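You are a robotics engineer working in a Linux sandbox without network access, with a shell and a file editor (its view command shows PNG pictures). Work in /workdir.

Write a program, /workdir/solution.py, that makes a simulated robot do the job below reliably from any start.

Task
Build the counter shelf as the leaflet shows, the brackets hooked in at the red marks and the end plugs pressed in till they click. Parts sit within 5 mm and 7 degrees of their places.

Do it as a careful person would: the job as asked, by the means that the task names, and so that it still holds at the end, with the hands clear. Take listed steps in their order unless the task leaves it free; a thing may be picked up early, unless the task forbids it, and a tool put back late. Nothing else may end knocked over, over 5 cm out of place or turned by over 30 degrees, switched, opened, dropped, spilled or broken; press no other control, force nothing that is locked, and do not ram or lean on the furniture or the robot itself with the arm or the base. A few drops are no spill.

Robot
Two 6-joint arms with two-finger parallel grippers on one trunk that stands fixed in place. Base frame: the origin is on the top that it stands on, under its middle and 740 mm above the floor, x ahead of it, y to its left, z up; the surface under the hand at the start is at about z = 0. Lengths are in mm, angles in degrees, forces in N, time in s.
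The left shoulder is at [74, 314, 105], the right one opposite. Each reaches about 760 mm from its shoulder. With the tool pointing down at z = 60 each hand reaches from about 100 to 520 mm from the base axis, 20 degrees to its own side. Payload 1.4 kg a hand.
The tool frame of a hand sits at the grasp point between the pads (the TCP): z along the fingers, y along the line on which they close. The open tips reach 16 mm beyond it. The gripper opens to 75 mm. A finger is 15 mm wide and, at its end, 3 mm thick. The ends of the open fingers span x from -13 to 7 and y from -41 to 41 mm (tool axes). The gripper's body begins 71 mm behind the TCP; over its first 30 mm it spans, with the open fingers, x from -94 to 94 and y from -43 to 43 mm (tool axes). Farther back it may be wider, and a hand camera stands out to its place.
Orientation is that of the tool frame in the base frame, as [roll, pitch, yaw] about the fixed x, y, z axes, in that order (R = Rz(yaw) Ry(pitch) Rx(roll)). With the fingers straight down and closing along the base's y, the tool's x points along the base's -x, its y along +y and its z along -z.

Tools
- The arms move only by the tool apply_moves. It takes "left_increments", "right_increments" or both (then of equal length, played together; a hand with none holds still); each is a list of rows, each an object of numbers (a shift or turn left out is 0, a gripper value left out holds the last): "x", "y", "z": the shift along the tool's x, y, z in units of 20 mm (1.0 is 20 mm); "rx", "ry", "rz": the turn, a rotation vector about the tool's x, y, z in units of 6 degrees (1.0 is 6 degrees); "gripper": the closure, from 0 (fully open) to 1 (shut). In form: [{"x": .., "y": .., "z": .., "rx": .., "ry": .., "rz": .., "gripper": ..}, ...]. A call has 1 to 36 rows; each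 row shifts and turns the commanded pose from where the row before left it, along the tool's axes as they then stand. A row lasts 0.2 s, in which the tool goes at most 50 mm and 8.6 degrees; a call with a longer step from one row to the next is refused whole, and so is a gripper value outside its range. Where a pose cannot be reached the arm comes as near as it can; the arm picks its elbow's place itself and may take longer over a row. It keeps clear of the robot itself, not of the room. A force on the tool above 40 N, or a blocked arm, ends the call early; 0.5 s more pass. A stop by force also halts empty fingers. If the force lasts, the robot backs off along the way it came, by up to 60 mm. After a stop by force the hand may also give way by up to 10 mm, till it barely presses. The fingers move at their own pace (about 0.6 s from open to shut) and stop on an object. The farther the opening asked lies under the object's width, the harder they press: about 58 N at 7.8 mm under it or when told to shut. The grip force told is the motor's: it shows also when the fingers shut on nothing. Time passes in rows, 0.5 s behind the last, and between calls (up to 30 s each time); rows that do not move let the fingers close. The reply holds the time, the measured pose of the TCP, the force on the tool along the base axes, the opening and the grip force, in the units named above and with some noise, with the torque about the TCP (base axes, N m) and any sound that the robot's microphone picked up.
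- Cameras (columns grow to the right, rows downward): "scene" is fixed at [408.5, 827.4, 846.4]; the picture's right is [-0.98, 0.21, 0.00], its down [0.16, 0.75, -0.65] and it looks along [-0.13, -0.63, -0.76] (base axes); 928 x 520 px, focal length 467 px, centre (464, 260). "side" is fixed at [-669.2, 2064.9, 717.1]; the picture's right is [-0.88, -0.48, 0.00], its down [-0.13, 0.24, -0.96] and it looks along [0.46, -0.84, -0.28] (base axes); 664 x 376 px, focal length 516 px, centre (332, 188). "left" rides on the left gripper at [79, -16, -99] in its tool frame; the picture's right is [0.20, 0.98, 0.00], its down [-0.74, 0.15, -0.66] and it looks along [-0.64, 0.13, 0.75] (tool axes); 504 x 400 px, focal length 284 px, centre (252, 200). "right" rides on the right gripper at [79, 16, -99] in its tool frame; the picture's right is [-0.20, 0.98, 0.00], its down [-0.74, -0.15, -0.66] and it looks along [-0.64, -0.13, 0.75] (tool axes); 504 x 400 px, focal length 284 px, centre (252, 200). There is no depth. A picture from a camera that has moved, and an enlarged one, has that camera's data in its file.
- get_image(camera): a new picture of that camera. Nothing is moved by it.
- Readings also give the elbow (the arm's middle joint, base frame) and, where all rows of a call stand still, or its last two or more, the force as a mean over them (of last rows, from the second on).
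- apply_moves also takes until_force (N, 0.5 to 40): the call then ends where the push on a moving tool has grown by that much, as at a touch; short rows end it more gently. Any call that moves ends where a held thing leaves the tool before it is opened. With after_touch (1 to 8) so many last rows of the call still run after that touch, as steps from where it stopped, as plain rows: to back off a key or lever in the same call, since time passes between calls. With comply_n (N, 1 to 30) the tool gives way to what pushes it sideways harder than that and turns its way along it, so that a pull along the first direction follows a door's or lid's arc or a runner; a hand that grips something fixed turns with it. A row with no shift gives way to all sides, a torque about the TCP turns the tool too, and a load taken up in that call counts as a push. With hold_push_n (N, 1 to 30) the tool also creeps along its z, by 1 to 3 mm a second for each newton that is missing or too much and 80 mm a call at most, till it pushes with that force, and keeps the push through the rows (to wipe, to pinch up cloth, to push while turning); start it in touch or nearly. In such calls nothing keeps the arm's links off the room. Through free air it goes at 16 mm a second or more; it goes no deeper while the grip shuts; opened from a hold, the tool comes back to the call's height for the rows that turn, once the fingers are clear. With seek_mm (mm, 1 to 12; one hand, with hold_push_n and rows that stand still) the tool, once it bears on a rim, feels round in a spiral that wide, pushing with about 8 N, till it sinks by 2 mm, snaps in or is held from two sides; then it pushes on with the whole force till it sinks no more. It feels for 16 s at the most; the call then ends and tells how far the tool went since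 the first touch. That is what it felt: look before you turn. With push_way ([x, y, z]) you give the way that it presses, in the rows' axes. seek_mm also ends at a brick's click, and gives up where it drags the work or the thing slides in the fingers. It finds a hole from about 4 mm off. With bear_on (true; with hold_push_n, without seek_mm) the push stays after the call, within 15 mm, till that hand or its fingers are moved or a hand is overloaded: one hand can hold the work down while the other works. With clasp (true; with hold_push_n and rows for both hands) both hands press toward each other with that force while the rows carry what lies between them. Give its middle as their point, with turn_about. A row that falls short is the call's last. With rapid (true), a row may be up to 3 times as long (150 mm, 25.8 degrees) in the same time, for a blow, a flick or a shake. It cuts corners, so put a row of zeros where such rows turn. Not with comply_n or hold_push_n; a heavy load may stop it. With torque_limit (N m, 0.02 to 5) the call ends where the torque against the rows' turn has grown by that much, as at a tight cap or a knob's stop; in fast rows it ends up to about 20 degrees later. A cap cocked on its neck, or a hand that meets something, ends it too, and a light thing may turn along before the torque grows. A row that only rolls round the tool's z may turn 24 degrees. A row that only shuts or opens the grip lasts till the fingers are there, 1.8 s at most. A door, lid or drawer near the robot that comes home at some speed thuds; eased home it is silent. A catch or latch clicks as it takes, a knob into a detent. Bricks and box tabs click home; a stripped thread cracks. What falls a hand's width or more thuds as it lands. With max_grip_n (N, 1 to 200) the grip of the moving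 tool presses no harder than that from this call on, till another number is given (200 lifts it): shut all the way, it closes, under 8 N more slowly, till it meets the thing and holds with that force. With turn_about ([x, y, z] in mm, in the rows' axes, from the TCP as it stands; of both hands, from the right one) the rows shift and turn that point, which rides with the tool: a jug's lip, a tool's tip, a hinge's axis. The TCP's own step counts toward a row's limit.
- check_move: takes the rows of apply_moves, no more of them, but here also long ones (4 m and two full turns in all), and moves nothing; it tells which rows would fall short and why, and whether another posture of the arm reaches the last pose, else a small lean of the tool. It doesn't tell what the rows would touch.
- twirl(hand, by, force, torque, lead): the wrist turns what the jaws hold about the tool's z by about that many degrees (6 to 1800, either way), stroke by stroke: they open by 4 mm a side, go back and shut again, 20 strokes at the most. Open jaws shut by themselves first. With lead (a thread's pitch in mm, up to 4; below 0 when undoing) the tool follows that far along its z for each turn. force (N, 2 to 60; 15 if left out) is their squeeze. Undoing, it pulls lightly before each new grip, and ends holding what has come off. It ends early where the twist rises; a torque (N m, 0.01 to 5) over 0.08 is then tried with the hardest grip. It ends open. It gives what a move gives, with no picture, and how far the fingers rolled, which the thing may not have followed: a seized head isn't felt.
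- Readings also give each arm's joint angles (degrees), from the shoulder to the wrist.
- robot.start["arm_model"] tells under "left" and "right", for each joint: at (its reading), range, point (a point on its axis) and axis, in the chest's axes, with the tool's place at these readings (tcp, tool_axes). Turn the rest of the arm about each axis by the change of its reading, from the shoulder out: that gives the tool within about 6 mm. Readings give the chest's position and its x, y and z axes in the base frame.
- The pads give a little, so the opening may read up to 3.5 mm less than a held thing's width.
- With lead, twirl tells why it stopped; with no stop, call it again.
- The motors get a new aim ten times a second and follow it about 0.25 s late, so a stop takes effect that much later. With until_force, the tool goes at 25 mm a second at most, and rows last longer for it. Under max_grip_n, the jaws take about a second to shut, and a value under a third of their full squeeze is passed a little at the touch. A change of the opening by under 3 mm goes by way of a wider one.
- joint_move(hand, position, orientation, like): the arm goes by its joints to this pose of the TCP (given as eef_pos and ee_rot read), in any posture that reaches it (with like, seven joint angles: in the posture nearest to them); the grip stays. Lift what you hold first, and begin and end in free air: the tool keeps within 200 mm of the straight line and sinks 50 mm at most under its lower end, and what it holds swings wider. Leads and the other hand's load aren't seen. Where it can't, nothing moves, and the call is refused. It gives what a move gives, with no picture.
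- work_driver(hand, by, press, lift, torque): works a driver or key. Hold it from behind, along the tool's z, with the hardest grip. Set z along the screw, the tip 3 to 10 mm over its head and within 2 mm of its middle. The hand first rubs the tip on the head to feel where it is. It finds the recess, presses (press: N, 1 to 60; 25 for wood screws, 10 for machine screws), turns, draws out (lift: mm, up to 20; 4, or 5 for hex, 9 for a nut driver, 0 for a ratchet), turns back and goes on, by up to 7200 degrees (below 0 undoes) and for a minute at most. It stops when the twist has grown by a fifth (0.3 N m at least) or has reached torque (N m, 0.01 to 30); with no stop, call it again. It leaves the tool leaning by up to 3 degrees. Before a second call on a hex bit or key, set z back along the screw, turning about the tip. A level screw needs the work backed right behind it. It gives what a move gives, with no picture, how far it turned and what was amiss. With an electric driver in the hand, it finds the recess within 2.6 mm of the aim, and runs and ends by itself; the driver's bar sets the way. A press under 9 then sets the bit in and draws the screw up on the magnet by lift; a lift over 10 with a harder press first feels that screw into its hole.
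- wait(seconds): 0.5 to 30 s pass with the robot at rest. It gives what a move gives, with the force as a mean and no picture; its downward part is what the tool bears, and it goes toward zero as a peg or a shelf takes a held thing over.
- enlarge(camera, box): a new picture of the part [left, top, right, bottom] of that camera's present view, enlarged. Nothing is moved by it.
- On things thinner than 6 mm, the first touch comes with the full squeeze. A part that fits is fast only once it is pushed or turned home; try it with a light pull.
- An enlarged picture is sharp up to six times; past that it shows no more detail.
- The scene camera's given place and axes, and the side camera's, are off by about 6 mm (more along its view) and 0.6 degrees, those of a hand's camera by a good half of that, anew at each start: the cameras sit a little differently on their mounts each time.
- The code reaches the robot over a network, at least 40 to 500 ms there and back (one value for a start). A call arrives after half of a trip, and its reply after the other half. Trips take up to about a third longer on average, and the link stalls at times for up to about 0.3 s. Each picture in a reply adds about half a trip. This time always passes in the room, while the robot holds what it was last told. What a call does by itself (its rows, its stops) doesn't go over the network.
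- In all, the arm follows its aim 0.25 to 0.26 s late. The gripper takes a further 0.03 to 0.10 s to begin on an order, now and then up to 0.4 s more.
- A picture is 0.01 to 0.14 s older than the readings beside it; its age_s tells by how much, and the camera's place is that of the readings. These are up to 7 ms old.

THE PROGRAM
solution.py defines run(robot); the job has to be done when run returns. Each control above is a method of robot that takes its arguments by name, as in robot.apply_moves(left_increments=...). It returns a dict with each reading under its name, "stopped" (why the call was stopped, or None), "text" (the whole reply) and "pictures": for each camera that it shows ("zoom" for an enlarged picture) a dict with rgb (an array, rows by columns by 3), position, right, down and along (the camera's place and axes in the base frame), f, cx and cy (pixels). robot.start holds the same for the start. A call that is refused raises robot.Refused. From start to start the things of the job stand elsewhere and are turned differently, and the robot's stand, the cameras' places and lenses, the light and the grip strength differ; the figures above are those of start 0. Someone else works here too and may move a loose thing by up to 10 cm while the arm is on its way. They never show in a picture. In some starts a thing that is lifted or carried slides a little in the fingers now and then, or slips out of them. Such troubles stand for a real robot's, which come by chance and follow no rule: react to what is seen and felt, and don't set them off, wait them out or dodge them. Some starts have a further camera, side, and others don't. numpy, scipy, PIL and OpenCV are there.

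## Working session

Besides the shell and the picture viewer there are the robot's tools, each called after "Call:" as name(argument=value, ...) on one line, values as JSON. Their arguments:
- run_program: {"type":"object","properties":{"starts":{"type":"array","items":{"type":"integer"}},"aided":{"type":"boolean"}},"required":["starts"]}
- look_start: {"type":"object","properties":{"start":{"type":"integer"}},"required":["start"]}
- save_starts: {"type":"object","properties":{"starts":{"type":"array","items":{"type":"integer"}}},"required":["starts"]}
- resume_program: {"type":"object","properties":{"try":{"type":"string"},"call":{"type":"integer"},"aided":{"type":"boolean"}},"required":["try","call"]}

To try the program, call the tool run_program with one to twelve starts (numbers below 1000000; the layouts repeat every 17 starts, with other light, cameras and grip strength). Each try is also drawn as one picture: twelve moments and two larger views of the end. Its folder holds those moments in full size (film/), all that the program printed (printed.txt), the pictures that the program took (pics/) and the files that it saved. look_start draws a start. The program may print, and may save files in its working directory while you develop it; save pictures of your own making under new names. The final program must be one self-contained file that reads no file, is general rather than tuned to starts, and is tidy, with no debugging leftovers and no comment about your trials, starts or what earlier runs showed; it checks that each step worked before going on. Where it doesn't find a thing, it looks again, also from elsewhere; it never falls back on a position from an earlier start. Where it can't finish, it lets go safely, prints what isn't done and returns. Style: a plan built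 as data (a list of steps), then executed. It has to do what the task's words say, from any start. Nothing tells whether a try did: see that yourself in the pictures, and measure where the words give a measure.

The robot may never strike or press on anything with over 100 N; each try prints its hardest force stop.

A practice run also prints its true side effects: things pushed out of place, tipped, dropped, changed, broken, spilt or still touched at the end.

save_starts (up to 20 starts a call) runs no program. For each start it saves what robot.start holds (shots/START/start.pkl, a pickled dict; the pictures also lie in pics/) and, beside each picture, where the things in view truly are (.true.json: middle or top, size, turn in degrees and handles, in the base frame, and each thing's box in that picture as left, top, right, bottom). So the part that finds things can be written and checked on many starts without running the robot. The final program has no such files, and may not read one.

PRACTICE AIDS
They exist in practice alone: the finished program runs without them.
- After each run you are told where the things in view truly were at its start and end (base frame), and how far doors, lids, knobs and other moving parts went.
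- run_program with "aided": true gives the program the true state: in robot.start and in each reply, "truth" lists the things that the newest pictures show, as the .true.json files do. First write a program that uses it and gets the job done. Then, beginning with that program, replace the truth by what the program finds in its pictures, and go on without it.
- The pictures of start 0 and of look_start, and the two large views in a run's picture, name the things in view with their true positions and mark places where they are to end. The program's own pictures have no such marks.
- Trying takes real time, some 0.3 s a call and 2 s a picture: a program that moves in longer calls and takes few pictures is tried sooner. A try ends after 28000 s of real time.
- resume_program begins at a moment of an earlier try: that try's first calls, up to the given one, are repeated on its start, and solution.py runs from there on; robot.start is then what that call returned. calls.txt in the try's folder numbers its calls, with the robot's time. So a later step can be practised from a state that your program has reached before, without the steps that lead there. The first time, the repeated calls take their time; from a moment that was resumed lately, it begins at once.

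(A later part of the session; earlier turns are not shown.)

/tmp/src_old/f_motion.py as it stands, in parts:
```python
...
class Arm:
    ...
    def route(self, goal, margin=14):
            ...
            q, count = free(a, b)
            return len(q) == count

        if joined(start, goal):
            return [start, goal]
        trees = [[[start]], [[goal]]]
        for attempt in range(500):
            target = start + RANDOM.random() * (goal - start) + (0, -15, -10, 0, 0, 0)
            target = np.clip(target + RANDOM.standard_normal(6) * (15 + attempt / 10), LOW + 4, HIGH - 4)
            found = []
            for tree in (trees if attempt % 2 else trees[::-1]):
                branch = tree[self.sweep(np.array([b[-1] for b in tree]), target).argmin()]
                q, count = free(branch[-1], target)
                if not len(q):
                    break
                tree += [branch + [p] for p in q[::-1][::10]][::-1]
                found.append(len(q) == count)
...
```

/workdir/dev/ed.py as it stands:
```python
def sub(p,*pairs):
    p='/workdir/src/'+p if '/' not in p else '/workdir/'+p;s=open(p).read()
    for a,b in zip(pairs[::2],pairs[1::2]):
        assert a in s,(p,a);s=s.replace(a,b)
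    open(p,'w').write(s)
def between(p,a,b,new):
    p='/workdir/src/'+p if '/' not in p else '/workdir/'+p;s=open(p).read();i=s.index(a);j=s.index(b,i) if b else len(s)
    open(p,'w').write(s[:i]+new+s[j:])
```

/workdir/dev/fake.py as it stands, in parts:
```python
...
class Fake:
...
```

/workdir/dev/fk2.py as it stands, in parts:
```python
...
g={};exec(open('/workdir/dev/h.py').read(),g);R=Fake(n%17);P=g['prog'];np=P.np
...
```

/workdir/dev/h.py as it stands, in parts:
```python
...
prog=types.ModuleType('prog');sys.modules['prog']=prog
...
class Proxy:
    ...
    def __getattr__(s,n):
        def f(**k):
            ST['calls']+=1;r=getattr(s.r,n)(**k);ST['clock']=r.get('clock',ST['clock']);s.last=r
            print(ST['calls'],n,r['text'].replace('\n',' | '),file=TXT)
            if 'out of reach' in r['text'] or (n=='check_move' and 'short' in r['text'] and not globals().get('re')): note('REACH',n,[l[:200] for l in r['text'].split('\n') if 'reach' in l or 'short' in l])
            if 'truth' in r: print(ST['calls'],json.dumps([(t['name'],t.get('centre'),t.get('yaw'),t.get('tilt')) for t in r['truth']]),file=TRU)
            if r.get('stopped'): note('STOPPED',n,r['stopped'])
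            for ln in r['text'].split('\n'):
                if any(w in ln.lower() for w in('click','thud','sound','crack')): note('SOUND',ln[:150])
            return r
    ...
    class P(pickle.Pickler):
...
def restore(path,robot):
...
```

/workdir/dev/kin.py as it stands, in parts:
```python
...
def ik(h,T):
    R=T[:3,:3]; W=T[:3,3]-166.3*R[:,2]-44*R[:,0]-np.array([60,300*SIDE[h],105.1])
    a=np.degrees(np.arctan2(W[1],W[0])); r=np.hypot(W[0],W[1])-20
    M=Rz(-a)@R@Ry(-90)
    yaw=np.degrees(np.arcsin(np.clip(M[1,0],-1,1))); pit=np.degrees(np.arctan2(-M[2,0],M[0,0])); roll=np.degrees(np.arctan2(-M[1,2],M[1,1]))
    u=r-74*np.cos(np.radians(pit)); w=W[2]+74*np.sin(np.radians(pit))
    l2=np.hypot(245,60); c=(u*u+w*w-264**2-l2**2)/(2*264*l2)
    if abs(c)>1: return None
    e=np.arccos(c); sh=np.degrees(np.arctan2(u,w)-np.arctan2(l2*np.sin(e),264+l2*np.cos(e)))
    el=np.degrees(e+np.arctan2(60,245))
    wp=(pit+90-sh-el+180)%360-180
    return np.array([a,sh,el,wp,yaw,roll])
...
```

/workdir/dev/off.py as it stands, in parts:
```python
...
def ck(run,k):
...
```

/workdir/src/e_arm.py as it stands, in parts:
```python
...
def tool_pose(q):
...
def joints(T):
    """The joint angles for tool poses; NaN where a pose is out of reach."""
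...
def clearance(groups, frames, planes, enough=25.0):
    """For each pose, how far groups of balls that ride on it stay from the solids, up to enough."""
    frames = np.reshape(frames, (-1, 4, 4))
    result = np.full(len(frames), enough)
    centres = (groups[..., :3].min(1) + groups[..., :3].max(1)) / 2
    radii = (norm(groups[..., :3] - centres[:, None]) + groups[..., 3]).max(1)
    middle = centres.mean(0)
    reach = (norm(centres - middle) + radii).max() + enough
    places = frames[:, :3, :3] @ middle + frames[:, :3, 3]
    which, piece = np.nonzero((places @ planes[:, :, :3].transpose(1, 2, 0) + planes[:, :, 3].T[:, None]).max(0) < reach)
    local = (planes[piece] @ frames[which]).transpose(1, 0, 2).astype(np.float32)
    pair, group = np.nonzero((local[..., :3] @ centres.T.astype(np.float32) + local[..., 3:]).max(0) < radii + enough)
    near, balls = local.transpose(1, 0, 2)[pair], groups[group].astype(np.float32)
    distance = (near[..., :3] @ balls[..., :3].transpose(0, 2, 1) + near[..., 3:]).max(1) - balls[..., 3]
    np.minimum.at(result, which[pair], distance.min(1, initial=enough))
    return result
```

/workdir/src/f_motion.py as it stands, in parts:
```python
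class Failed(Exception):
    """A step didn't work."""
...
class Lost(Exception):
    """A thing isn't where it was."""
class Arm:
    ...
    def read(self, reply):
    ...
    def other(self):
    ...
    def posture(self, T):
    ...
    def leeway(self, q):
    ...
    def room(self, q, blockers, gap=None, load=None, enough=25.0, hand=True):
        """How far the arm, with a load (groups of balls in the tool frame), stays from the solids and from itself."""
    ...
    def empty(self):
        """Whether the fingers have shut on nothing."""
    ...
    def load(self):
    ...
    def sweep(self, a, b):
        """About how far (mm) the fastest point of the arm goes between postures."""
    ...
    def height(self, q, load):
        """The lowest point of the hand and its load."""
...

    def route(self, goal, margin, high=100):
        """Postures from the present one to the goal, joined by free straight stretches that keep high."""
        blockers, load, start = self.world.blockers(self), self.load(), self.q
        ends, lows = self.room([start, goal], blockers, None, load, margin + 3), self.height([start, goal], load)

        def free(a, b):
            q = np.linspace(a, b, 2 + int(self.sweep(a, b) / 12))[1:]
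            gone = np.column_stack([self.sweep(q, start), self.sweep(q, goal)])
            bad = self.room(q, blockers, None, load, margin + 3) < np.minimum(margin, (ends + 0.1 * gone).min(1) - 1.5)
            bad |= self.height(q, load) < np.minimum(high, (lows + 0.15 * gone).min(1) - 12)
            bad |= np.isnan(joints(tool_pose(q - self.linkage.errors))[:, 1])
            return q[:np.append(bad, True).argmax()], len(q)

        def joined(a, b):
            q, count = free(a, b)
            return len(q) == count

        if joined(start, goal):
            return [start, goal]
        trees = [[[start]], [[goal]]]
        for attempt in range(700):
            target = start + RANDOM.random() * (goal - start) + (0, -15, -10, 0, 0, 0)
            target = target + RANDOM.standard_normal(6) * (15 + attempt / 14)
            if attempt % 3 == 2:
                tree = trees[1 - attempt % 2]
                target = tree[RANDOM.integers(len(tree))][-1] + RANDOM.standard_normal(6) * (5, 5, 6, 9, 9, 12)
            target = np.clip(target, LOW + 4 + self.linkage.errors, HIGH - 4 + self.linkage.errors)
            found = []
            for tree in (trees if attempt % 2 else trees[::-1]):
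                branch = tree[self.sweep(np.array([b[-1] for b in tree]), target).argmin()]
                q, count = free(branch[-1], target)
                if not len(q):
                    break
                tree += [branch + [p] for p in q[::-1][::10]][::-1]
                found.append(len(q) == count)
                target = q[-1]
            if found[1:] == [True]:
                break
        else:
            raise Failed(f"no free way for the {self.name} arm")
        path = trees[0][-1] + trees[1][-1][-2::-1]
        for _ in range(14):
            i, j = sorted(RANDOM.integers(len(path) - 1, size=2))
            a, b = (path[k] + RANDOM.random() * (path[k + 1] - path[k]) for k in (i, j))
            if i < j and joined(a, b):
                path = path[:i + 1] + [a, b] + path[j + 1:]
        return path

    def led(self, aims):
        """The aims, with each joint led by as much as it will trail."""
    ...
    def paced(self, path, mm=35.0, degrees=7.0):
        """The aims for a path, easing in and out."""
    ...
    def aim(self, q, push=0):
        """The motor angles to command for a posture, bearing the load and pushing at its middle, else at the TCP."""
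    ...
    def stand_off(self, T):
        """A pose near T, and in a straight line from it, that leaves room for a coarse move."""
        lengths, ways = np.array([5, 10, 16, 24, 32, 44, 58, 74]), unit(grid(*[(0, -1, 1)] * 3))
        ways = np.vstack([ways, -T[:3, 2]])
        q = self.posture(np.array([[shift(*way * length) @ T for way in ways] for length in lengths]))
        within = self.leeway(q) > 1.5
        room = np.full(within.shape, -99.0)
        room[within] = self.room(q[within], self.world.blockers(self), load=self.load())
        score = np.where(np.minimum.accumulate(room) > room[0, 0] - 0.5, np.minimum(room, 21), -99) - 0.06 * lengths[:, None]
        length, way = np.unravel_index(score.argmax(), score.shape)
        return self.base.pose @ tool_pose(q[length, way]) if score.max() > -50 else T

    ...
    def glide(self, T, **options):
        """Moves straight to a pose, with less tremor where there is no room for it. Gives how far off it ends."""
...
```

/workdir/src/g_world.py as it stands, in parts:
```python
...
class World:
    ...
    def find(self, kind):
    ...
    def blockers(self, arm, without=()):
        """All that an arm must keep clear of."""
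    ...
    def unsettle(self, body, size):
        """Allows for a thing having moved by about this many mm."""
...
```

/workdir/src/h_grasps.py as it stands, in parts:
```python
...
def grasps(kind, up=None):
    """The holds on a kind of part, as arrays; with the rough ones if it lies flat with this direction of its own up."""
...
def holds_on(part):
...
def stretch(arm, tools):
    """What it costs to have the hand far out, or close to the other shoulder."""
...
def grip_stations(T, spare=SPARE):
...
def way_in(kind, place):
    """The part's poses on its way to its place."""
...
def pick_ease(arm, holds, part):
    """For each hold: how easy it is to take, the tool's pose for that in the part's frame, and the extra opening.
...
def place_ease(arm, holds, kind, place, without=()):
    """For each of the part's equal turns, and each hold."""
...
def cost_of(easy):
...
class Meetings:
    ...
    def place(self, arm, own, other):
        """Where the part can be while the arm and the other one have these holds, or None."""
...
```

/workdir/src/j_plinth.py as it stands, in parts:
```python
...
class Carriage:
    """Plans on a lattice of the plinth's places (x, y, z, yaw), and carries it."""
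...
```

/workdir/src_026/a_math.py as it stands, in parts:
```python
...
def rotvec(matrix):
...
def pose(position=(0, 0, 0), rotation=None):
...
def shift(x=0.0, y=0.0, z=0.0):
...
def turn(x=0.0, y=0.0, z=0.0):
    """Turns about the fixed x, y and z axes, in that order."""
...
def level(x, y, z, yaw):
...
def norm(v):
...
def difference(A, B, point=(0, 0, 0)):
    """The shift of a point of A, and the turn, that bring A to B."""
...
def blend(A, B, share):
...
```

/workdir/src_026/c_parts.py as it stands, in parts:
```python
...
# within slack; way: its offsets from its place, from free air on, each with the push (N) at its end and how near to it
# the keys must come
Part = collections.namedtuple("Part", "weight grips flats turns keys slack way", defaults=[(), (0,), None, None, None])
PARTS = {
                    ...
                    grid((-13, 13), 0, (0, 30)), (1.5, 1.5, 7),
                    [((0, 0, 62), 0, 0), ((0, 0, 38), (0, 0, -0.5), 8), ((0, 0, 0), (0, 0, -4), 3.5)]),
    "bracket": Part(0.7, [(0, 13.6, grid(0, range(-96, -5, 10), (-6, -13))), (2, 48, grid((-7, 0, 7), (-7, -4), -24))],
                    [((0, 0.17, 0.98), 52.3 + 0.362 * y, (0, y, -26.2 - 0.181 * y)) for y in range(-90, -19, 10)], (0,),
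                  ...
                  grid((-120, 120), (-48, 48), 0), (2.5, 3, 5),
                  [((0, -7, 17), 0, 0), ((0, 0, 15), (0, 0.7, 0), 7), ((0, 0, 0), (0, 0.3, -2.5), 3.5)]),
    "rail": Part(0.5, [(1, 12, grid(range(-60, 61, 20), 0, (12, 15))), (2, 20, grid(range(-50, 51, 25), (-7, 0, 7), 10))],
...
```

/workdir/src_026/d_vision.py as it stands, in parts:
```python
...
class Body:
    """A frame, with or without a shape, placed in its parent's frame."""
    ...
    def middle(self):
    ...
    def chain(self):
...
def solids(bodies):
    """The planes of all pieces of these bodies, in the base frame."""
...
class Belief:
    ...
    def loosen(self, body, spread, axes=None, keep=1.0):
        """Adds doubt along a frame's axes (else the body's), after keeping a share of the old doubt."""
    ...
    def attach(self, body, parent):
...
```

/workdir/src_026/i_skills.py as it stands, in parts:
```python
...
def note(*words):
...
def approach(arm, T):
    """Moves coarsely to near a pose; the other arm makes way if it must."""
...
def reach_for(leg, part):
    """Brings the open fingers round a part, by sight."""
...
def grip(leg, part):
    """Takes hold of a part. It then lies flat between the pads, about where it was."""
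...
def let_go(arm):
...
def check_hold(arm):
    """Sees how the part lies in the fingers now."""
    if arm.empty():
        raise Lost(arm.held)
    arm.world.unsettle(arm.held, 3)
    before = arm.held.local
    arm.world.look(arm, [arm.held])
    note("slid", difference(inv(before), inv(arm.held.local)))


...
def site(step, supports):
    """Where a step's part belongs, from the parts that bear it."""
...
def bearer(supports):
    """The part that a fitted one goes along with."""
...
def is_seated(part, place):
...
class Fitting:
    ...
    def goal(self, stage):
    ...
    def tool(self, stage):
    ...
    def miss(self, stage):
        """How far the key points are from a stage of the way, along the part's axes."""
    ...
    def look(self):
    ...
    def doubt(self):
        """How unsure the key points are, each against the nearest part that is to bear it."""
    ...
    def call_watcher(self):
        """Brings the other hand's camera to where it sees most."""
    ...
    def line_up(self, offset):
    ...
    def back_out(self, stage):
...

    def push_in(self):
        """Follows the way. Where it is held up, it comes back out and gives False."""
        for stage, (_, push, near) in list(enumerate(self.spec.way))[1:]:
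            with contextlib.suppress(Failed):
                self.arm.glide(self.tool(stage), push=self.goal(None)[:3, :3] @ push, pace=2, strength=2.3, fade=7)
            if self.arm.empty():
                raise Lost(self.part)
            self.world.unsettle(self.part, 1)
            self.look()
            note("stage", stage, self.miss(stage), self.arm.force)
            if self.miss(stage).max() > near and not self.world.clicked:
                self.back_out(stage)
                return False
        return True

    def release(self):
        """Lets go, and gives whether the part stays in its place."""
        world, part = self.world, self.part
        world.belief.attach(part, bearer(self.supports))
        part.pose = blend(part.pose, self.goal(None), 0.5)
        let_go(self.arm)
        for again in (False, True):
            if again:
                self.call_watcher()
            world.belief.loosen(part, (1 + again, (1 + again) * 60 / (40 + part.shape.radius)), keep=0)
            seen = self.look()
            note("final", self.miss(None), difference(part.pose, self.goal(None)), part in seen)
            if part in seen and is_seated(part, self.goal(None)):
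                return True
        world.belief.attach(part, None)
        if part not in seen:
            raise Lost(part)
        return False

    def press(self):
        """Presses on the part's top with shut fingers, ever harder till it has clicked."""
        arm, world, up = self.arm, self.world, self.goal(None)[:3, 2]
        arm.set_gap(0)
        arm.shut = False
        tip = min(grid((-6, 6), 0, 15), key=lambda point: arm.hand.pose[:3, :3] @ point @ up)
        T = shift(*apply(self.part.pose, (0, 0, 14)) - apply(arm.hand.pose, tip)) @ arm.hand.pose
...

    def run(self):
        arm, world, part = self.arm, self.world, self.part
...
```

```bash
cd /workdir; cat > /tmp/e4.py <<'E'
exec(open('/workdir/dev/ed.py').read())
sub('c_parts.py','''# the keys must come
Part = collections.namedtuple("Part", "weight grips flats turns keys slack way", defaults=[(), (0,), None, None, None])''',
'''# the keys must come; caught: from this near to its place it would drag the shelf along if pulled out
Part = collections.namedtuple("Part", "weight grips flats turns keys slack way caught", defaults=[(), (0,), None, None, None, 0])''',
'((0, 0, 0), (0, 0, -4), 3.5)]),\n    "bracket"','((0, 0, 0), (0, 0, -4), 3.5)], 36),\n    "bracket"',
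'[((0, -7, 17), 0, 0), ((0, 0, 15), (0, 0.7, 0), 7), ((0, 0, 0), (0, 0.3, -2.5), 3.5)]','[((0, -7, 17), 0, 0), ((0, 0, 15), (0, 1.3, 0), 7), ((0, 0, 0), (0, 1.2, -2.5), 3.8)]')
between('i_skills.py','    def push_in(self):','    def release(','''    def caught(self):
        return self.miss(None).max() < self.spec.caught

    def push_in(self):
        """Follows the way. Where it is held up, it comes back out and gives False."""
        for stage, (_, push, near) in list(enumerate(self.spec.way))[-1 if self.caught() else 1:]:
            with contextlib.suppress(Failed):
                self.arm.glide(self.tool(stage), push=self.goal(None)[:3, :3] @ push, pace=2, strength=2.3, fade=7)
            self.world.unsettle(self.part, 1)
            self.look()
            note("stage", stage, self.miss(stage), self.arm.force)
            if self.miss(stage).max() > near and not self.world.clicked and not self.caught():
                self.back_out(stage)
                return False
        return True

''')
between('i_skills.py','    def release(','    def press(','''    def release(self):
        """Lets go, and gives whether the part then sits in its place."""
        world, part = self.world, self.part
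        world.belief.attach(part, bearer(self.supports))
        held = part.local
        let_go(self.arm)
        for again in (False, True):
            if again:
                self.call_watcher()
            part.local = held
            away = difference(part.pose, self.goal(None), part.centre)[:3]
            part.pose = blend(part.pose, self.goal(None), 0.5)
            world.belief.loosen(part, (1 + again, (1 + again) * 60 / (40 + part.shape.radius)), keep=0)
            world.belief.loosen(part, (0, 0, 0.4 * norm(away), 0, 0, 0))
            seen = self.look()
            note("final", self.miss(None), difference(part.pose, self.goal(None)), part in seen)
            if part in seen and is_seated(part, self.goal(None)):
                return True
        world.belief.attach(part, None)
        if part not in seen:
            raise Lost(part)
        return False

''')
between('i_skills.py','    def run(self):',None,'''    def prepare(self, attempt):
        """Lines the part up before its place, with more care at each attempt."""
        for body in [self.part, self.supports[0].chain()[-1]] if attempt else self.supports:
            self.world.unsettle(body, 0.7 + min(attempt, 2))
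        self.look()
        note("first", self.miss(0), "doubt", self.doubt())
        if attempt or (self.doubt() > 0.4 * np.array(self.spec.slack)).any():
            self.call_watcher()
            self.look()
        self.line_up(RANDOM.standard_normal(3) * np.minimum(self.spec.slack, 1.5) * 0.25 * max(0, attempt - 1))

    def run(self):
        arm, part = self.arm, self.part
        self.world.clicked = False
        approach(arm, self.tool(0))
        check_hold(arm)
        for attempt in range(4):
            if not self.caught():
                self.prepare(attempt)
            if self.push_in():
                again = Leg(arm, Grasp(inv(part.local), arm.gap + 0.5), inv(part.local))
                if self.release():
                    return
                reach_for(again, part)
                grip(again, part)
                if not self.caught():
                    self.back_out(len(self.spec.way))
        raise Failed(f"the {self.step.name} doesn't go in")
''')
sub('i_skills.py','''    if arm.empty():
        raise Lost(arm.held)
''','')
E
python3 /tmp/e4.py; cat dev/fk2.py; cat solution.py | head -5
```

```text
# offline run of the whole plan with truth instead of the survey, no vision
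import sys,os,json
sys.path.insert(0,'/workdir/dev');from fake import *
Fake.wait=lambda s,**k:s.reply()
n=int(sys.argv[1]);os.makedirs(f'/tmp/start{n}',exist_ok=True);os.chdir(f'/tmp/start{n}');open('log.txt','w')
g={};exec(open('/workdir/dev/h.py').read(),g);R=Fake(n%17);P=g['prog'];np=P.np
P.World.digest=lambda s,e,v,wanted=(),**k:list(wanted);P.World.find_fingers=lambda s,a:True;P.Fitting.miss=lambda s,k:np.zeros(3);P.is_seated=(lambda f:lambda p,T:f(p,T) or P.norm(p.pose[:3,3]-T[:3,3])<25)(P.is_seated);P.Fitting.press=(lambda f:lambda s:f(s) or True)(P.Fitting.press)
def so(leg,part,f=P.shut_on): R.w=float(leg.grasp.width);f(leg,part)
P.shut_on=so;P.View.__init__=lambda s,p,c:(P.Lens.__init__(s,p,c),setattr(s,'rgb',np.zeros((2,2,3))))[0]
def complete(S):
    W=S.world
    if W.things:
        for b in S.lost: W.add(b.name,b.pose,(2,2))
        return
    if len(sys.argv)>2: W0,_=g['restore'](f'/workdir/runs/{sys.argv[2]}/ck_s.pkl',None);bodies=W0.things
    else: bodies=g['truth_bodies'](json.load(open(f'/workdir/shots/truth{n%17}.json')))
    for b in bodies: W.add(b.name,b.pose,(1,.3))
    c=np.mean([b.middle for b in W.things if 'tray' in b.name],0);W.furnish(c[0]+255)
    if not W.find('leaflet'): W.add('leaflet',P.level(c[0]+130,c[1],0,-90),(1,1))
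P.Survey.complete=complete
g['run'](R);print('time',R.t)
exec(open('/workdir/dev/h.py').read())
def main(robot):
    W=World(robot);get_ready(W);out=[];rng=np.random.default_rng(START)
    def dist(a,q):
        fr=a.base.pose@link_frames(q);hb=a.hand_balls(a.gap);S=solids([Body('t',Shape(trunk(0))),*a.other.bodies])
```

```bash
cd /workdir; sed -i 's/P.Fitting.miss=lambda s,k:np.zeros(3);/P.Fitting.miss=(lambda f:lambda s,k:f(s,k) if k is None else np.zeros(3))(P.Fitting.miss);/' dev/fk2.py; echo "exec(open('/workdir/dev/h.py').read())" > solution.py; export OMP_NUM_THREADS=1; (for n in 4 0 3; do python3 dev/fk2.py $n; done > /tmp/a.txt 2>&1 &  for n in 2 8 11; do python3 dev/fk2.py $n; done > /tmp/b.txt 2>&1; wait); cat /tmp/a.txt /tmp/b.txt | cut -c1-200; for n in 4 0 3 2 8 11; do echo == $n; grep -h "FAILED\|Error\|why\|END\|=====.* [1-9]$" /tmp/start$n/log.txt | cut -c1-200 | head -12; done
```

```text
The shelf is built.
time 1382.2000000000016
The shelf is built.
time 1394.900000000002
The shelf is built.
time 1431.4000000000005
The shelf is built.
time 1443.700000000001
The shelf is built.
time 1495.0000000000032
The shelf is built.
time 1489.6000000000015
== 4
 1382 c1066 END cpu 28.13 MB 370
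== 0
  608 c449 FAILED no free way for the right arm
  608 c449    why Failed [''] ['fit_part', 'park', 'go', 'route']
 1017 c785 ===== upper rail 1
 1395 c1072 END cpu 37.06 MB 371
== 3
 1431 c1095 END cpu 26.69 MB 424
== 2
 1444 c1094 END cpu 29.48 MB 425
== 8
  732 c547 FAILED no free way for the right arm
  732 c547    why Failed [''] ['fit_part', 'take', 'hand_over', 'reach_for', 'approach', 'go', 'route']
  733 c551 ===== upper left bracket 1
  739 c556 FAILED no free way for the right arm
  739 c556    why Failed [''] ['fit_part', 'take', 'hand_over', 'reach_for', 'approach', 'go', 'route']
  741 c560 ===== upper left bracket 2
 1495 c1141 END cpu 34.93 MB 434
== 11
 1163 c886 ===== upper rail 1
 1490 c1146 END cpu 24.68 MB 428
```

```bash
cd /workdir; cat > dev/t24.py <<'E'
# debug route failures in fk2
import sys
src=open('/workdir/dev/fk2.py').read().replace("g['run'](R)","""
def route(a,goal,margin,high=100,f=P.Arm.route):
    try: return f(a,goal,margin,high)
    except P.Failed:
        W=a.world;print('ROUTE',a.name,a.q.round(),goal.round(),a.other.q.round(),'held',a.held,a.other.held,'gap',a.gap,margin)
        for q in (a.q,goal):
            print('  room',a.room(q,W.blockers(a),load=a.load()),'self',a.room(q,P.solids([W.table])),'h',a.height(q,a.load()),[(b.name,round(float(a.room(q,P.solids([b]))[0]))) for b in [W.room,W.guard,*W.things,*a.other.bodies] if a.room(q,P.solids([b]))[0]<min(24,a.room(q,P.solids([W.table]))[0])])
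        g['save']('route%d'%len(FAILS),W,a,goal);FAILS.append(1)
        raise
FAILS=[];P.Arm.route=route
g['run'](R)""")
exec(src)
E
export OMP_NUM_THREADS=1; python3 dev/t24.py 0 & python3 dev/t24.py 8; wait
```

```text
ROUTE right [ 82.  27. 141. -61. -59.  99.] [-30. -35.  90.  60.   0.   0.] [ 30. -34.  89.  61.  -1.   1.] held None None gap 27.200000000000003 22
ROUTE right [ 81.  28. 140. -59. -58.  99.] [-30. -35.  90.  60.   0.   0.] [ 30. -34.  89.  61.  -1.   1.] held None None gap 27.200000000000003 22
time 609.6999999999998
ROUTE right [-30. -35.  91.  59.  -1.   1.] [ 51. -20.  69.  81.  -5. 107.] [-53. -36. 134. -19. -23.  45.] held None <prog.Body object at 0x7f018c31f550> gap 30.0 22
Not done: upper left bracket, upper right bracket, upper board, upper rail, left plug, right plug.
time 759.0000000000001
```

```bash
cd /workdir; tail -5 /tmp/start8/log.txt | cut -c1-200
```

```text
    return (T[:, 2, :3] @ balls[:, :3].T - balls[:, 3]).min(1) + T[:, 2, 3]
            ~^^^^^^^^^^
IndexError: too many indices for array: array is 2-dimensional, but 3 were indexed

  759 c566 END cpu 20.32 MB 299
```

```bash
cd /workdir; sed -i "s/a.height(q,a.load())/a.height([q],a.load())/" dev/t24.py; export OMP_NUM_THREADS=1; python3 dev/t24.py 0 & python3 dev/t24.py 8; wait
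```

```text
ROUTE right [-30. -35.  91.  59.  -1.   1.] [ 51. -20.  69.  81.  -5. 107.] [-53. -36. 134. -19. -23.  45.] held None <prog.Body object at 0x7efe9c61b550> gap 30.0 22
  room [25.] self [25.] h [314.76] []
  room [8.2] self [25.] h [391.42] [('bracket', 8)]
ROUTE right [-30. -35.  91.  59.  -1.   1.] [ 19. -25. 105.  73.  65. -83.] [-70. -27. 119.  23.   6.  22.] held None <prog.Body object at 0x7efe9c61b550> gap 30.0 22
  room [25.] self [25.] h [314.76] []
  room [8.2] self [25.] h [226.52] [('bracket', 8)]
The shelf is built.
time 1495.0000000000032
ROUTE right [ 82.  27. 141. -61. -59.  99.] [-30. -35.  90.  60.   0.   0.] [ 30. -34.  89.  61.  -1.   1.] held None None gap 27.200000000000003 22
  room [3.68] self [25.] h [27.08] [('room', 14), ('guard', 4), ('plinth', 18), ('board', 11), ('bracket', 15)]
  room [25.] self [25.] h [318.16] []
ROUTE right [ 81.  28. 140. -59. -58.  99.] [-30. -35.  90.  60.   0.   0.] [ 30. -34.  89.  61.  -1.   1.] held None None gap 27.200000000000003 22
  room [5.74] self [19.44] h [19.44] [('room', 16), ('guard', 6), ('plinth', 11), ('board', 8), ('bracket', 15)]
  room [25.] self [25.] h [318.16] []
ROUTE right [ 82.  29. 139. -57. -58.  99.] [-30. -35.  90.  60.   0.   0.] [ 30. -34.  89.  61.  -1.   1.] held None None gap 27.200000000000003 22
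  room [4.65] self [11.9] h [11.9] [('guard', 5), ('plinth', 5), ('board', 9)]
  room [25.] self [25.] h [318.16] []
The shelf is built.
time 1394.900000000002
```

```bash
cd /workdir; cat > /tmp/e5.py <<'E'
exec(open('/workdir/dev/ed.py').read())
sub('f_motion.py','''    def route(self, goal, margin, high=100):
        """Postures from the present one to the goal, joined by free straight stretches that keep high."""
        blockers, load, start = self.world.blockers(self), self.load(), self.q
''','''    def way_out(self, start, margin):
        """Postures that lead out of a tight place by the roomiest small steps."""
        blockers, load, path = self.world.blockers(self), self.load(), [start]
        for _ in range(30):
            steps = RANDOM.standard_normal((80, 6)) * (1, 1, 1.3, 1.8, 2.2, 3) + 1.5 * (path[-1] - path[-2:][0])
            q = path[-1] + 12 * steps / self.sweep(steps, 0)[:, None]
            room = self.room(q, blockers, None, load, margin + 3) - 99 * ~(leeway(joints(tool_pose(q - self.linkage.errors))) > 1)
            k = (room + 0.1 * self.sweep(q, start) + 0.15 * self.height(q, load)).argmax()
            if room[k] < 0:
                break
            path.append(q[k])
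            if room[k] > margin:
                break
        return path

    def route(self, goal, margin):
        """Postures from the present one to the goal."""
        path = self.connect(self.q, goal, margin, 200)
        for _ in range(2):
            if not path:
                head, tail = (self.way_out(q, margin) for q in (self.q, goal))
                path = self.connect(head[-1], tail[-1], margin, 500)
                path = path and head[:-1] + path + tail[-2::-1]
        if not path:
            raise Failed(f"no free way for the {self.name} arm")
        return path

    def connect(self, start, goal, margin, attempts, high=100):
        """Postures from one to another, joined by free straight stretches that keep high; or None."""
        blockers, load = self.world.blockers(self), self.load()
''','for attempt in range(700):','for attempt in range(attempts):','(15 + attempt / 14)','(15 + attempt / 10)',
'''        else:
            raise Failed(f"no free way for the {self.name} arm")
        path = trees''','''        else:
            return None
        path = trees''',
'if score.max() > -50 else T','if score.max() > max(room[0, 0], 0) + 1.5 else T')
E
python3 /tmp/e5.py; cat > dev/t25.py <<'E'
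exec(open('/workdir/dev/off.py').read())
for n,k in ((0,0),(0,1),(0,2),(8,0),(8,1)):
    R=Fake(n);W,a,goal=restore(f'/tmp/start{n}/ck_route{k}.pkl',Proxy(R))
    for i in range(4):
        t=time.time()
        try:
            p=np.array(a.route(goal,22));print(n,k,len(p),round(time.time()-t,1),a.room(p,W.blockers(a)).round()[[*range(min(12,len(p))),-2,-1]],round(sum(a.sweep(p[1:],p[:-1]))))
        except Failed as e: print(n,k,e,time.time()-t)
E
export OMP_NUM_THREADS=1; python3 dev/t25.py
```

```text
0 0 27 1.1 [ 4.  6.  6.  7.  6.  7. 10. 14. 16. 17. 17. 20. 25. 25.] 1821
0 0 29 1.0 [ 4.  6.  5.  6.  6.  6.  6. 10. 11. 13. 12. 12. 25. 25.] 1605
0 0 25 0.9 [ 4.  6.  6.  7.  7.  7.  9. 11. 11. 13. 14. 15. 25. 25.] 1504
0 0 29 3.1 [ 4.  7.  6.  5.  6.  4.  6.  6.  6.  7.  8.  8. 25. 25.] 1582
0 1 25 1.0 [ 6.  7.  6.  6.  7.  9. 12. 12. 12. 14. 14. 14. 25. 25.] 1534
0 1 24 1.0 [ 6.  7.  7.  7.  6.  8. 10. 11. 12. 13. 14. 14. 25. 25.] 1453
0 1 24 1.2 [ 6.  6.  5.  7.  7.  8.  8. 11. 14. 16. 23. 24. 25. 25.] 1661
0 1 25 1.2 [ 6.  6.  5.  6.  6.  7.  9. 11. 12. 14. 14. 16. 25. 25.] 1716
0 2 23 1.0 [ 5.  7.  6.  6.  7.  6.  7.  8.  9. 12. 12. 17. 25. 25.] 1552
0 2 16 0.9 [ 5.  4.  6.  6.  9.  9. 15. 20. 17. 25. 25. 25. 25. 25.] 1561
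0 2 26 1.1 [ 5.  6.  6.  5.  7.  9. 10. 12. 13. 13. 13. 14. 25. 25.] 1437
0 2 21 1.0 [ 5.  6.  7.  6.  7.  7.  7.  8.  9. 10. 12. 14. 25. 25.] 1526
8 0 15 0.6 [25. 25. 25. 25. 25. 25. 25. 18. 15. 13.  7.  8.  8.  8.] 833
8 0 16 0.8 [25. 25. 25. 25. 25. 25. 24. 24. 24. 22. 25. 18.  7.  8.] 1007
8 0 11 0.4 [25. 25. 25. 22. 19. 14. 12.  8.  7.  7.  8.  7.  8.] 823
8 0 17 0.8 [25. 25. 25. 25. 25. 25. 25. 25. 25. 25. 25. 25.  7.  8.] 1550
8 1 12 0.4 [25. 25. 25. 25. 25. 25. 25. 14.  8.  8.  7.  8.  7.  8.] 587
8 1 10 0.5 [25. 25. 25. 25. 25. 25. 21. 10.  7.  8.  7.  8.] 582
8 1 12 0.4 [25. 25. 25. 25. 25. 25. 25. 25. 19.  8.  7.  8.  7.  8.] 586
8 1 10 0.3 [25. 25. 25. 25. 25. 25. 25. 25.  8.  8.  8.  8.] 551
```

```bash
cd /workdir; cat > /tmp/e6.py <<'E'
exec(open('/workdir/dev/ed.py').read())
between('f_motion.py','    def paced(','        done = ','''    def paced(self, path, mm=35.0, degrees=7.0):
        """The aims for a path, easing in and out, and slow where it is tight."""
        counts = [2 + int(self.sweep(a, b) / 6) for a, b in zip(path, path[1:])]
        postures, aims = (np.vstack(list(map(np.linspace, q, q[1:], counts))) for q in (path, [self.aim(q) for q in path]))
        q = self.led(aims)
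        T = tool_pose(q)
        turned = norm(rotvec(T[1:, :3, :3] @ T[:-1, :3, :3].transpose(0, 2, 1)))
        steps = np.max([norm(np.diff(T[:, :3, 3], axis=0)) / mm, turned / degrees, abs(np.diff(q, axis=0)).max(1) / 11], 0)
        steps *= np.interp(self.room(postures[1:], self.world.blockers(self), load=self.load()), (6, 20), (3.5, 1))
''')
E
python3 /tmp/e6.py; cat dev/s9.py | head -40; for r in 34 41 40; do echo == $r; grep -h "SURVEY\|COMPARE" runs/026_start$r/log.txt | head -4 | cut -c1-200;  grep "try plug" runs/026_start$r/log.txt | awk '$(NF-1)>0.45' | head -14 | cut -c1-120; done
```

```text
# offline survey search on the pictures of a run: s9.py run npics
import sys;exec(open('/workdir/dev/off.py').read())
run=sys.argv[1];N=int(sys.argv[2]);W,_=ck(run,'s');quiet(True)
import resource
for b in W.things: b.origin=b.middle
for b in list(W.things):
    if b.name not in ('left tray','right tray','leaflet','upright','board'): W.remove(b)
for b in W.things: W.belief.loosen(b,(.5,.2))
S=Survey(W)
for k in range(1,N+1):
    d=pickle.load(open(f'/workdir/runs/{run}/o/{k:03}.pkl','rb'));rgb=cv2.imread(f'/workdir/runs/{run}/o/{k:03}r.jpg')[:,:,::-1]
    scene=rgb.shape[1]>600
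    cam=Body('c',None,d['C']);v=View(dict(rgb=rgb,f=d['f'],cx=d['c'][0]+.5,cy=d['c'][1]+.5),cam);W.belief.loosen(cam,(6,.5))
    rob=[]
    if not scene:
        a=W.arms[int(d['C'][1,3]<70)];rob=a.hand_at(d['C']@inv(a.camera.local),75);rob=rob[:1]+rob[2:]
    rob=rob+[Body('plates',Shape(W.table.shape.pieces[1:]))]
    W.belief.fit(v,[b for b in W.things if b.name!='leaflet'],W.things+rob)
    S.covered+=v.sight(S.points,screens(W.things+rob));S.shots.append(Shot(v,rob))
print('MB',resource.getrusage(0).ru_maxrss//1024)
for kind in S.missing():
    t=time.time();S.find(kind);print(kind,round(time.time()-t,1),'s MB',resource.getrusage(0).ru_maxrss//1024)
print(S.missing())
== 34
  142 c59 SURVEY rounds 10 missing ['plug'] cpu 82.71
  142 c59 COMPARE rig13/0 upr13/1 boa12/1 lef8/0 upr8/0 boa8/1 lea0/0 pli13/1 rai13/1 bra12/1 bra13/0 plu12/1 rai8/2 bra7/1 bra8/1
   38 c26 try plug [73.5 -88.5 12.1] [-0.0 0.0 1.0] 93.26 0.82 2
   38 c26 try plug [431.1 480.3 18.0] [-0.1 -0.0 1.0] 97.53 0.46 1
   55 c32 try plug [104.5 521.5 12.0] [-0.0 0.0 1.0] 139.19 0.46 1
   80 c36 try plug [416.1 612.8 18.0] [-0.0 0.0 1.0] 89.33 0.69 1
   80 c36 try plug [217.2 434.5 23.7] [-0.1 0.2 1.0] -179.35 0.55 1
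   80 c36 try plug [415.8 613.0 18.1] [-0.0 -0.0 1.0] -89.01 0.55 1
   80 c36 try plug [236.1 425.1 21.0] [-0.2 0.2 1.0] 175.77 0.48 1
   89 c41 try plug [104.9 521.8 12.0] [-0.0 0.0 1.0] 138.55 0.54 1
   89 c41 try plug [219.8 433.6 20.9] [0.0 0.2 1.0] -177.44 0.56 1
  101 c46 try plug [239.5 424.6 19.2] [-0.1 0.1 1.0] 179.77 0.63 1
  114 c50 try plug [240.9 472.0 20.3] [-0.1 0.1 1.0] 179.51 0.64 1
== 41
  197 c70 SURVEY rounds 10 missing ['plug'] cpu 119.53
  197 c70 COMPARE rig16/1 upr12/1 boa15/2 lef2/1 upr3/1 boa4/1 lea8/0 rai2/0 bra3/1 pli14/1 rai20/9 bra3/0 plu12/2 bra12/1 bra13/1
  852 c486 SURVEY rounds 2 missing [] cpu 6.69
   53 c29 try plug [230.1 -318.4 20.9] [0.1 -0.0 1.0] -178.97 0.84 1
   53 c29 try plug [233.0 -337.2 19.3] [0.1 0.2 1.0] 6.58 0.55 1
   70 c35 try plug [229.8 -319.1 21.5] [0.1 -0.0 1.0] -178.83 0.83 1
   70 c35 try plug [229.8 -319.3 21.3] [-0.1 0.0 1.0] 1.25 0.84 1
   70 c35 try plug [233.0 -336.1 18.8] [0.1 -0.2 1.0] 90.09 0.48 1
   92 c41 try plug [229.2 -318.3 22.2] [0.0 -0.0 1.0] -178.68 0.73 1
   92 c41 try plug [229.7 -318.9 22.4] [-0.1 0.0 1.0] 1.37 0.72 1
   92 c41 try plug [234.1 -343.1 17.2] [-0.1 0.9 0.3] -97.77 0.58 1
  124 c48 try plug [435.2 364.1 19.4] [0.0 0.1 1.0] -90.74 0.62 1
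  124 c48 try plug [341.9 -241.2 20.3] [-0.0 -0.1 1.0] -90.67 0.48 2
  124 c48 try plug [513.6 365.0 20.1] [-0.0 0.2 1.0] -92.21 0.54 1
  143 c54 try plug [138.5 382.8 12.0] [-0.0 0.0 1.0] -111.57 0.91 1
  143 c54 try plug [138.4 382.8 12.0] [0.0 -0.0 1.0] 68.76 0.92 1
  143 c54 try plug [524.5 382.3 21.3] [-0.0 -0.0 1.0] -87.82 0.54 1
== 40
  196 c65 SURVEY rounds 10 missing [] cpu 111.55
  196 c65 COMPARE lef7/1 upr7/1 boa6/1 rig3/0 upr3/2 boa2/0 lea13/0 bra2/1 bra2/1 rai6/1 bra6/1 plu5/1 pli2/0 rai3/2 plu4/1 bra7/67
 1434 c855 SURVEY rounds 2 missing [] cpu 4.23
 1742 c1051 SURVEY rounds 2 missing [] cpu 4.51
   53 c28 try plug [333.9 536.1 9.9] [0.0 -0.9 0.4] -15.68 0.58 1
   53 c28 try plug [331.6 538.4 12.0] [-0.0 0.0 1.0] 159.18 0.73 1
   53 c28 try plug [228.8 108.3 12.2] [-0.0 -0.0 1.0] -76.29 0.58 1
   74 c34 try plug [325.9 536.9 11.6] [-0.0 0.0 1.0] 159.69 0.78 2
   74 c34 try plug [328.6 536.2 9.8] [0.0 0.9 0.4] 160.77 0.54 1
   74 c34 try plug [227.9 102.0 12.1] [0.0 -0.0 1.0] 102.24 0.52 1
  107 c41 try plug [263.4 -313.0 18.6] [0.0 0.0 1.0] 48.02 0.61 1
  132 c47 try plug [262.7 -313.4 20.1] [0.0 -0.0 1.0] -127.96 0.53 1
  151 c52 try plug [262.6 -312.2 17.4] [-0.0 0.0 1.0] 51.09 0.80 2
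  151 c52 try plug [533.6 -369.9 18.7] [0.1 -1.0 -0.0] 69.16 0.51 1
```

```bash
cd /workdir; cat > /tmp/e8.py <<'E'
exec(open('/workdir/dev/ed.py').read())
sub('e_arm.py','''    result = np.full(len(frames), enough)
''','''    if len(frames) > 600:
        return np.concatenate([clearance(groups, part, planes, enough) for part in np.array_split(frames, len(frames) // 300)])
    result = np.full(len(frames), float(enough))
''')
sub('dev/h.py',"            ST['calls']+=1;r=","            if ST['clock']>ST.get('cap',2300): raise TimeoutError('cap')\n            ST['calls']+=1;r=")
E
python3 /tmp/e8.py; export OMP_NUM_THREADS=1; python3 dev/fk2.py 10 & python3 dev/fk2.py 12; wait; for n in 10 12; do grep -h "FAILED\|Error\|why\|END\|=====.* [1-9]$" /tmp/start$n/log.txt | cut -c1-200 | head -12; done; cat > solution.py <<'E'
exec(open('/workdir/dev/h.py').read())
prog.FAILURES=5
E
```

```text
Not done: lower board, lower rail, upper left bracket, upper right bracket, upper board, upper rail, left plug, right plug.
time 551.9
The shelf is built.
time 1413.4000000000017
  537 c390 FAILED (<prog.Body object at 0x7fc632967450>, <prog.Body object at 0x7fc6329677d0>)
  537 c390    why Lost ['board', 'board'] ['fit_part', 'choose']
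  538 c394 ===== lower board 1
  538 c394 FAILED (<prog.Body object at 0x7fc644f1f550>, <prog.Body object at 0x7fc632967dd0>)
  538 c394    why Lost ['board', 'board'] ['fit_part', 'choose']
  540 c398 ===== lower board 2
  540 c398 FAILED (<prog.Body object at 0x7fc632967150>, <prog.Body object at 0x7fc632967f50>)
  540 c398    why Lost ['board', 'board'] ['fit_part', 'choose']
  541 c402 ===== lower board 3
  541 c402 FAILED (<prog.Body object at 0x7fc632966f50>, <prog.Body object at 0x7fc632966d50>)
  541 c402    why Lost ['board', 'board'] ['fit_part', 'choose']
  543 c406 ===== lower board 4
 1413 c1090 END cpu 42.24 MB 262
```

```bash
cd /workdir; cat > dev/t26.py <<'E'
exec(open('/workdir/dev/off.py').read())
n=int(sys.argv[1]);k=int(sys.argv[2]);R=Fake(n);W,built=restore(f'/tmp/start{n}/ck_{k}.pkl',Proxy(R))
step=PLAN[k];place=site(step,[built[x] for x in step.on]);print(built['plinth'].pose[:3,3],[ (b.name,b.middle.round()) for b in W.things if b.name in FIXTURES])
part=W.find(step.kind)[0];H=holds_on(part)
for a in W.arms:
    st=[(T,0,0) for T in way_in(step.kind,place)]+grip_stations(place)
    q=np.array([a.posture(T@H.pose@shift(z=-b)) for T,_,b in st]);sl=a.leeway(q).min(0)
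    ok=np.nonzero(sl>0)[0];print(a.name,len(ok))
    rows=[]
    for i in ok:
        r={}
        for nm,bs in dict(self=[Body('x',SHAPES['plug'],shift(z=3000))],guard=[W.guard],room=[W.room,W.table],things=[b for b in W.things if b is not part]).items():
            r[nm]=a.room(q[:,i],solids(bs),27).round().astype(int).tolist()
        rows.append((min(sl[i],min(min(v) for v in r.values())),i,r))
    for m,i,r in sorted(rows,key=lambda r:-r[0])[:6]: print(' ',H.pose[i,:3,3].round(),H.pose[i,:3,2].round(1),H.pose[i,2,1].round(),'sl',sl[i].round(),q[-1,i].round(),{k:min(v) for k,v in r.items()},r['self'])
    print(' ease',place_ease(a,H,step.kind,place,[part]).max(),[pick_ease(a,H,p)[0].max().round(2) for p in W.find(step.kind)])
E
OMP_NUM_THREADS=1 python3 dev/t26.py 10 5
```

```text
[262.87   1.58   0.  ] [('plinth', array([263.,   2.,  34.])), ('left tray', array([331., 308.,  21.])), ('right tray', array([ 331., -368.,   21.])), ('leaflet', array([461., -30., 132.]))]
left 46
  [ 23. -40.   5.] [0.3 0.9 0. ] -1.0 sl 3.0 [ -96.    3.  165.  -62.   76. -107.] {'self': 25, 'guard': 3, 'room': 14, 'things': 24} [25, 25, 25, 25, 25, 25]
  [ 23. -30.   5.] [0.3 0.9 0. ] -1.0 sl 2.0 [ -93.    4.  166.  -67.   74. -104.] {'self': 25, 'guard': 3, 'room': 14, 'things': 19} [25, 25, 25, 25, 25, 25]
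  [145.   4.   5.] [0. 1. 0.] 1.0 sl 2.0 [-90.  63.  48.  83.  86. -14.] {'self': 25, 'guard': 10, 'room': 21, 'things': 3} [25, 25, 25, 25, 25, 25]
  [ 48. -30.   5.] [0.3 0.9 0. ] -1.0 sl 8.0 [ -93.    9.  160.  -66.   73. -104.] {'self': 25, 'guard': 2, 'room': 13, 'things': 25} [25, 25, 25, 25, 25, 25]
  [-77. -40.   5.] [0.3 0.9 0. ] 1.0 sl 1.0 [-105.   -7.  162.  -24.   84.   48.] {'self': 25, 'guard': 4, 'room': 15, 'things': 21} [25, 25, 25, 25, 25, 25]
  [ 48. -40.   5.] [0.3 0.9 0. ] -1.0 sl 8.0 [ -95.    8.  160.  -62.   75. -106.] {'self': 25, 'guard': 1, 'room': 12, 'things': 25} [25, 25, 25, 25, 25, 25]
 ease 0.0 [np.float64(1.0), np.float64(0.0)]
right 43
  [-23. -40.   5.] [-0.3  0.9  0. ] 1.0 sl 3.0 [ 96.   4. 165. -65. -75. 105.] {'self': 25, 'guard': 4, 'room': 15, 'things': 24} [25, 25, 25, 25, 25, 25]
  [-23. -30.   5.] [-0.3  0.9  0. ] 1.0 sl 2.0 [ 93.   5. 166. -68. -72. 103.] {'self': 25, 'guard': 5, 'room': 15, 'things': 19} [25, 25, 25, 25, 25, 25]
  [-48. -30.   5.] [-0.3  0.9  0. ] 1.0 sl 8.0 [ 93.   9. 160. -67. -72. 103.] {'self': 25, 'guard': 2, 'room': 13, 'things': 25} [25, 25, 25, 25, 25, 25]
  [ 77. -40.   5.] [-0.3  0.9  0. ] -1.0 sl 1.0 [105.  -6. 164. -36. -83. -57.] {'self': 25, 'guard': 4, 'room': 15, 'things': 21} [25, 25, 25, 25, 25, 25]
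  [-48. -40.   5.] [-0.3  0.9  0. ] 1.0 sl 8.0 [ 95.   8. 160. -64. -74. 105.] {'self': 25, 'guard': 1, 'room': 12, 'things': 25} [25, 25, 25, 25, 25, 25]
  [ 28. -39.   5.] [-0.5  0.9  0. ] -1.0 sl 2.0 [101.   5. 166. -70. -71. -78.] {'self': 25, 'guard': 1, 'room': 12, 'things': 16} [25, 25, 25, 25, 25, 25]
 ease 0.0 [np.float64(0.0), np.float64(1.0)]
```

```bash
cd /workdir; cat > dev/t27.py <<'E'
exec(open('/workdir/dev/off.py').read())
n=int(sys.argv[1]);R=Fake(n);W,built=restore(f'/tmp/start{n}/ck_1.pkl',Proxy(R))
pl=built['plinth'];C=Carriage(W,pl);P=C.places
def costs(T):
    pl.pose=T;b={'plinth':pl};keep=list(W.things);out=[]
    W.things=[t for t in W.things if t.name in FIXTURES]
    for s in PLAN[1:]:
        place=site(s,[b[x] for x in s.on]);H=grasps(s.kind)
        c=[(1.5*cost_of(place_ease(a,H,s.kind,place))+[.7*(1-H.firmness)+stretch(a,place@turn(z=t)@H.pose) for t in PARTS[s.kind].turns]).min() for a in W.arms]
        out.append(min(c));b[s.name]=Body(s.kind,SHAPES[s.kind],place);W.things.append(b[s.name])
    W.things=keep;return np.array(out)
for yaw in eval(sys.argv[2]):
    for y in eval(sys.argv[3]):
        ok=(P[:,2]==0)&(P[:,3]==yaw)&(P[:,1]==y)&(C.room>8)
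        if ok.any():
            x=P[ok,0].max();print(yaw,y,x,' '.join(f'{v:.1f}' for v in costs(level(x,y,0,yaw))))
E
export OMP_NUM_THREADS=1; python3 dev/t27.py 10 "(-112.5,-105,-97.5,-90,-82.5,-75,-67.5)" "(-72,-48,-24,0,12)" > /tmp/a.txt & python3 dev/t27.py 12 "(-105,-90,-75)" "(-24,0,24,48,72,96,120)" > /tmp/b.txt; wait; cat /tmp/a.txt; echo; cat /tmp/b.txt; for n in $(seq 0 16); do python3 - <<E
import json
t=json.load(open('/workdir/shots/truth$n.json'));t=t if isinstance(t,list) else t['things']
print($n,[(round(b['centre'][0]),round(b['centre'][1])) for b in t if 'tray' in b['name']],end='; ')
E
done
```

```text
-112.5 -48 206.0 0.0 0.4 0.0 0.6 inf 0.4 0.0 0.0 0.1 0.5 0.5 0.8
-112.5 -24 206.0 0.0 0.2 0.0 0.4 inf 0.4 0.0 0.0 0.1 0.4 0.5 0.6
-112.5 0 206.0 0.0 0.2 0.0 0.5 inf 0.4 0.0 0.0 0.1 0.4 0.5 0.5
-105 -48 224.0 0.0 0.2 0.0 0.3 inf 0.4 0.0 0.3 0.1 0.4 0.5 0.9
-105 -24 224.0 0.0 0.1 0.0 0.2 inf 0.4 0.0 0.1 0.1 0.4 0.5 0.6
-105 0 224.0 0.0 0.1 0.0 0.2 inf 0.4 0.0 0.0 0.1 0.4 0.5 0.5
-105 12 170.0 0.0 0.2 0.0 0.3 inf 0.4 0.1 0.8 0.4 0.4 0.5 0.5
-97.5 -48 248.0 0.0 0.0 0.0 0.0 1.0 0.3 0.0 0.9 0.1 0.3 0.5 1.0
-97.5 -24 248.0 0.0 0.0 0.0 0.0 1.0 0.4 0.0 0.5 0.1 0.3 0.5 0.8
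-97.5 0 248.0 0.0 0.0 0.0 0.0 1.0 0.4 0.0 0.2 0.1 0.3 0.5 0.6
-97.5 12 212.0 0.0 0.1 0.0 0.0 inf 0.4 0.0 0.7 0.2 0.3 0.5 0.6
-90 -72 266.0 0.0 0.0 0.0 0.0 1.1 0.3 0.0 0.0 0.1 0.3 0.5 0.5
-90 -48 266.0 0.0 0.0 0.0 0.0 0.9 0.3 0.0 0.0 0.1 0.3 0.5 0.5
-90 -24 266.0 0.0 0.0 0.0 0.0 0.8 0.4 0.0 0.0 0.1 0.3 0.5 0.5
-90 0 266.0 0.0 0.0 0.0 0.0 0.8 0.4 0.0 0.0 0.1 0.3 0.5 0.5
-90 12 266.0 0.0 0.0 0.0 0.0 0.7 0.4 0.0 0.0 0.1 0.3 0.5 0.5
-82.5 -72 212.0 0.0 0.0 0.0 0.0 inf 0.4 0.5 0.0 0.4 0.3 0.4 0.5
-82.5 -48 248.0 0.0 0.0 0.0 0.0 1.4 0.4 0.0 0.0 0.1 0.3 0.4 0.5
-82.5 -24 248.0 0.0 0.0 0.0 0.0 inf 0.4 0.1 0.0 0.1 0.3 0.5 0.5
-82.5 0 248.0 0.0 0.0 0.0 0.0 1.0 0.4 0.2 0.0 0.1 0.3 0.6 0.5
-75 -72 170.0 0.1 0.2 inf 0.0 inf 0.4 inf 0.2 0.9 0.3 0.4 0.5
-75 -48 224.0 0.1 0.0 0.1 0.0 inf 0.4 0.0 0.0 0.2 0.3 0.4 0.5
-75 -24 224.0 0.1 0.0 0.1 0.0 inf 0.4 0.0 0.0 0.1 0.3 0.4 0.5
-75 0 224.0 0.1 0.0 0.2 0.0 inf 0.4 0.0 0.0 0.1 0.4 0.5 0.5
-67.5 -48 206.0 0.1 0.0 1.2 0.0 inf 0.4 0.5 0.0 0.2 0.3 0.5 0.5
-67.5 -24 206.0 0.1 0.0 1.0 0.0 inf 0.4 0.1 0.0 0.1 0.3 0.5 0.5
-67.5 0 206.0 0.1 0.0 0.5 0.0 inf 0.4 0.0 0.0 0.1 0.4 0.5 0.5

-105 96 278.0 0.0 0.0 0.0 0.0 1.4 0.4 0.0 0.0 0.2 0.3 0.5 0.4
-105 120 278.0 0.0 0.0 0.0 0.0 1.4 0.3 0.0 0.0 0.2 0.3 0.5 0.4
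-90 72 320.0 0.0 0.0 0.0 0.0 0.5 0.3 0.0 0.0 0.1 0.3 0.5 0.5
-90 96 320.0 0.0 0.0 0.0 0.0 0.5 0.3 0.0 0.0 0.1 0.3 0.5 0.4
-90 120 320.0 0.0 0.0 0.0 0.0 0.6 0.3 0.0 0.0 0.1 0.3 0.5 0.4
-75 72 194.0 0.5 0.0 1.3 0.0 inf 0.3 1.6 0.0 0.2 0.3 1.0 0.5
-75 96 278.0 0.0 0.0 0.0 0.0 0.6 0.3 0.9 0.0 0.1 0.3 0.7 0.5
-75 120 278.0 0.0 0.0 0.0 0.0 0.7 0.3 0.6 0.0 0.1 0.3 0.5 0.5
0 [(379, -173), (381, 508)]; 1 [(381, -268), (381, 408)]; 2 [(381, -268), (381, 408)]; 3 [(383, -323), (381, 358)]; 4 [(385, -186), (381, 508)]; 5 [(381, -268), (384, 414)]; 6 [(381, -268), (381, 408)]; 7 [(379, -279), (381, 408)]; 8 [(372, -280), (381, 408)]; 9 [(381, -218), (381, 458)]; 10 [(331, 308), (331, -368)]; 11 [(381, 358), (366, -349)]; 12 [(381, -218), (389, 463)]; 13 [(385, 310), (381, -368)]; 14 [(381, -318), (383, 371)]; 15 [(331, 308), (330, -372)]; 16 [(381, 308), (381, -368)]; 
```

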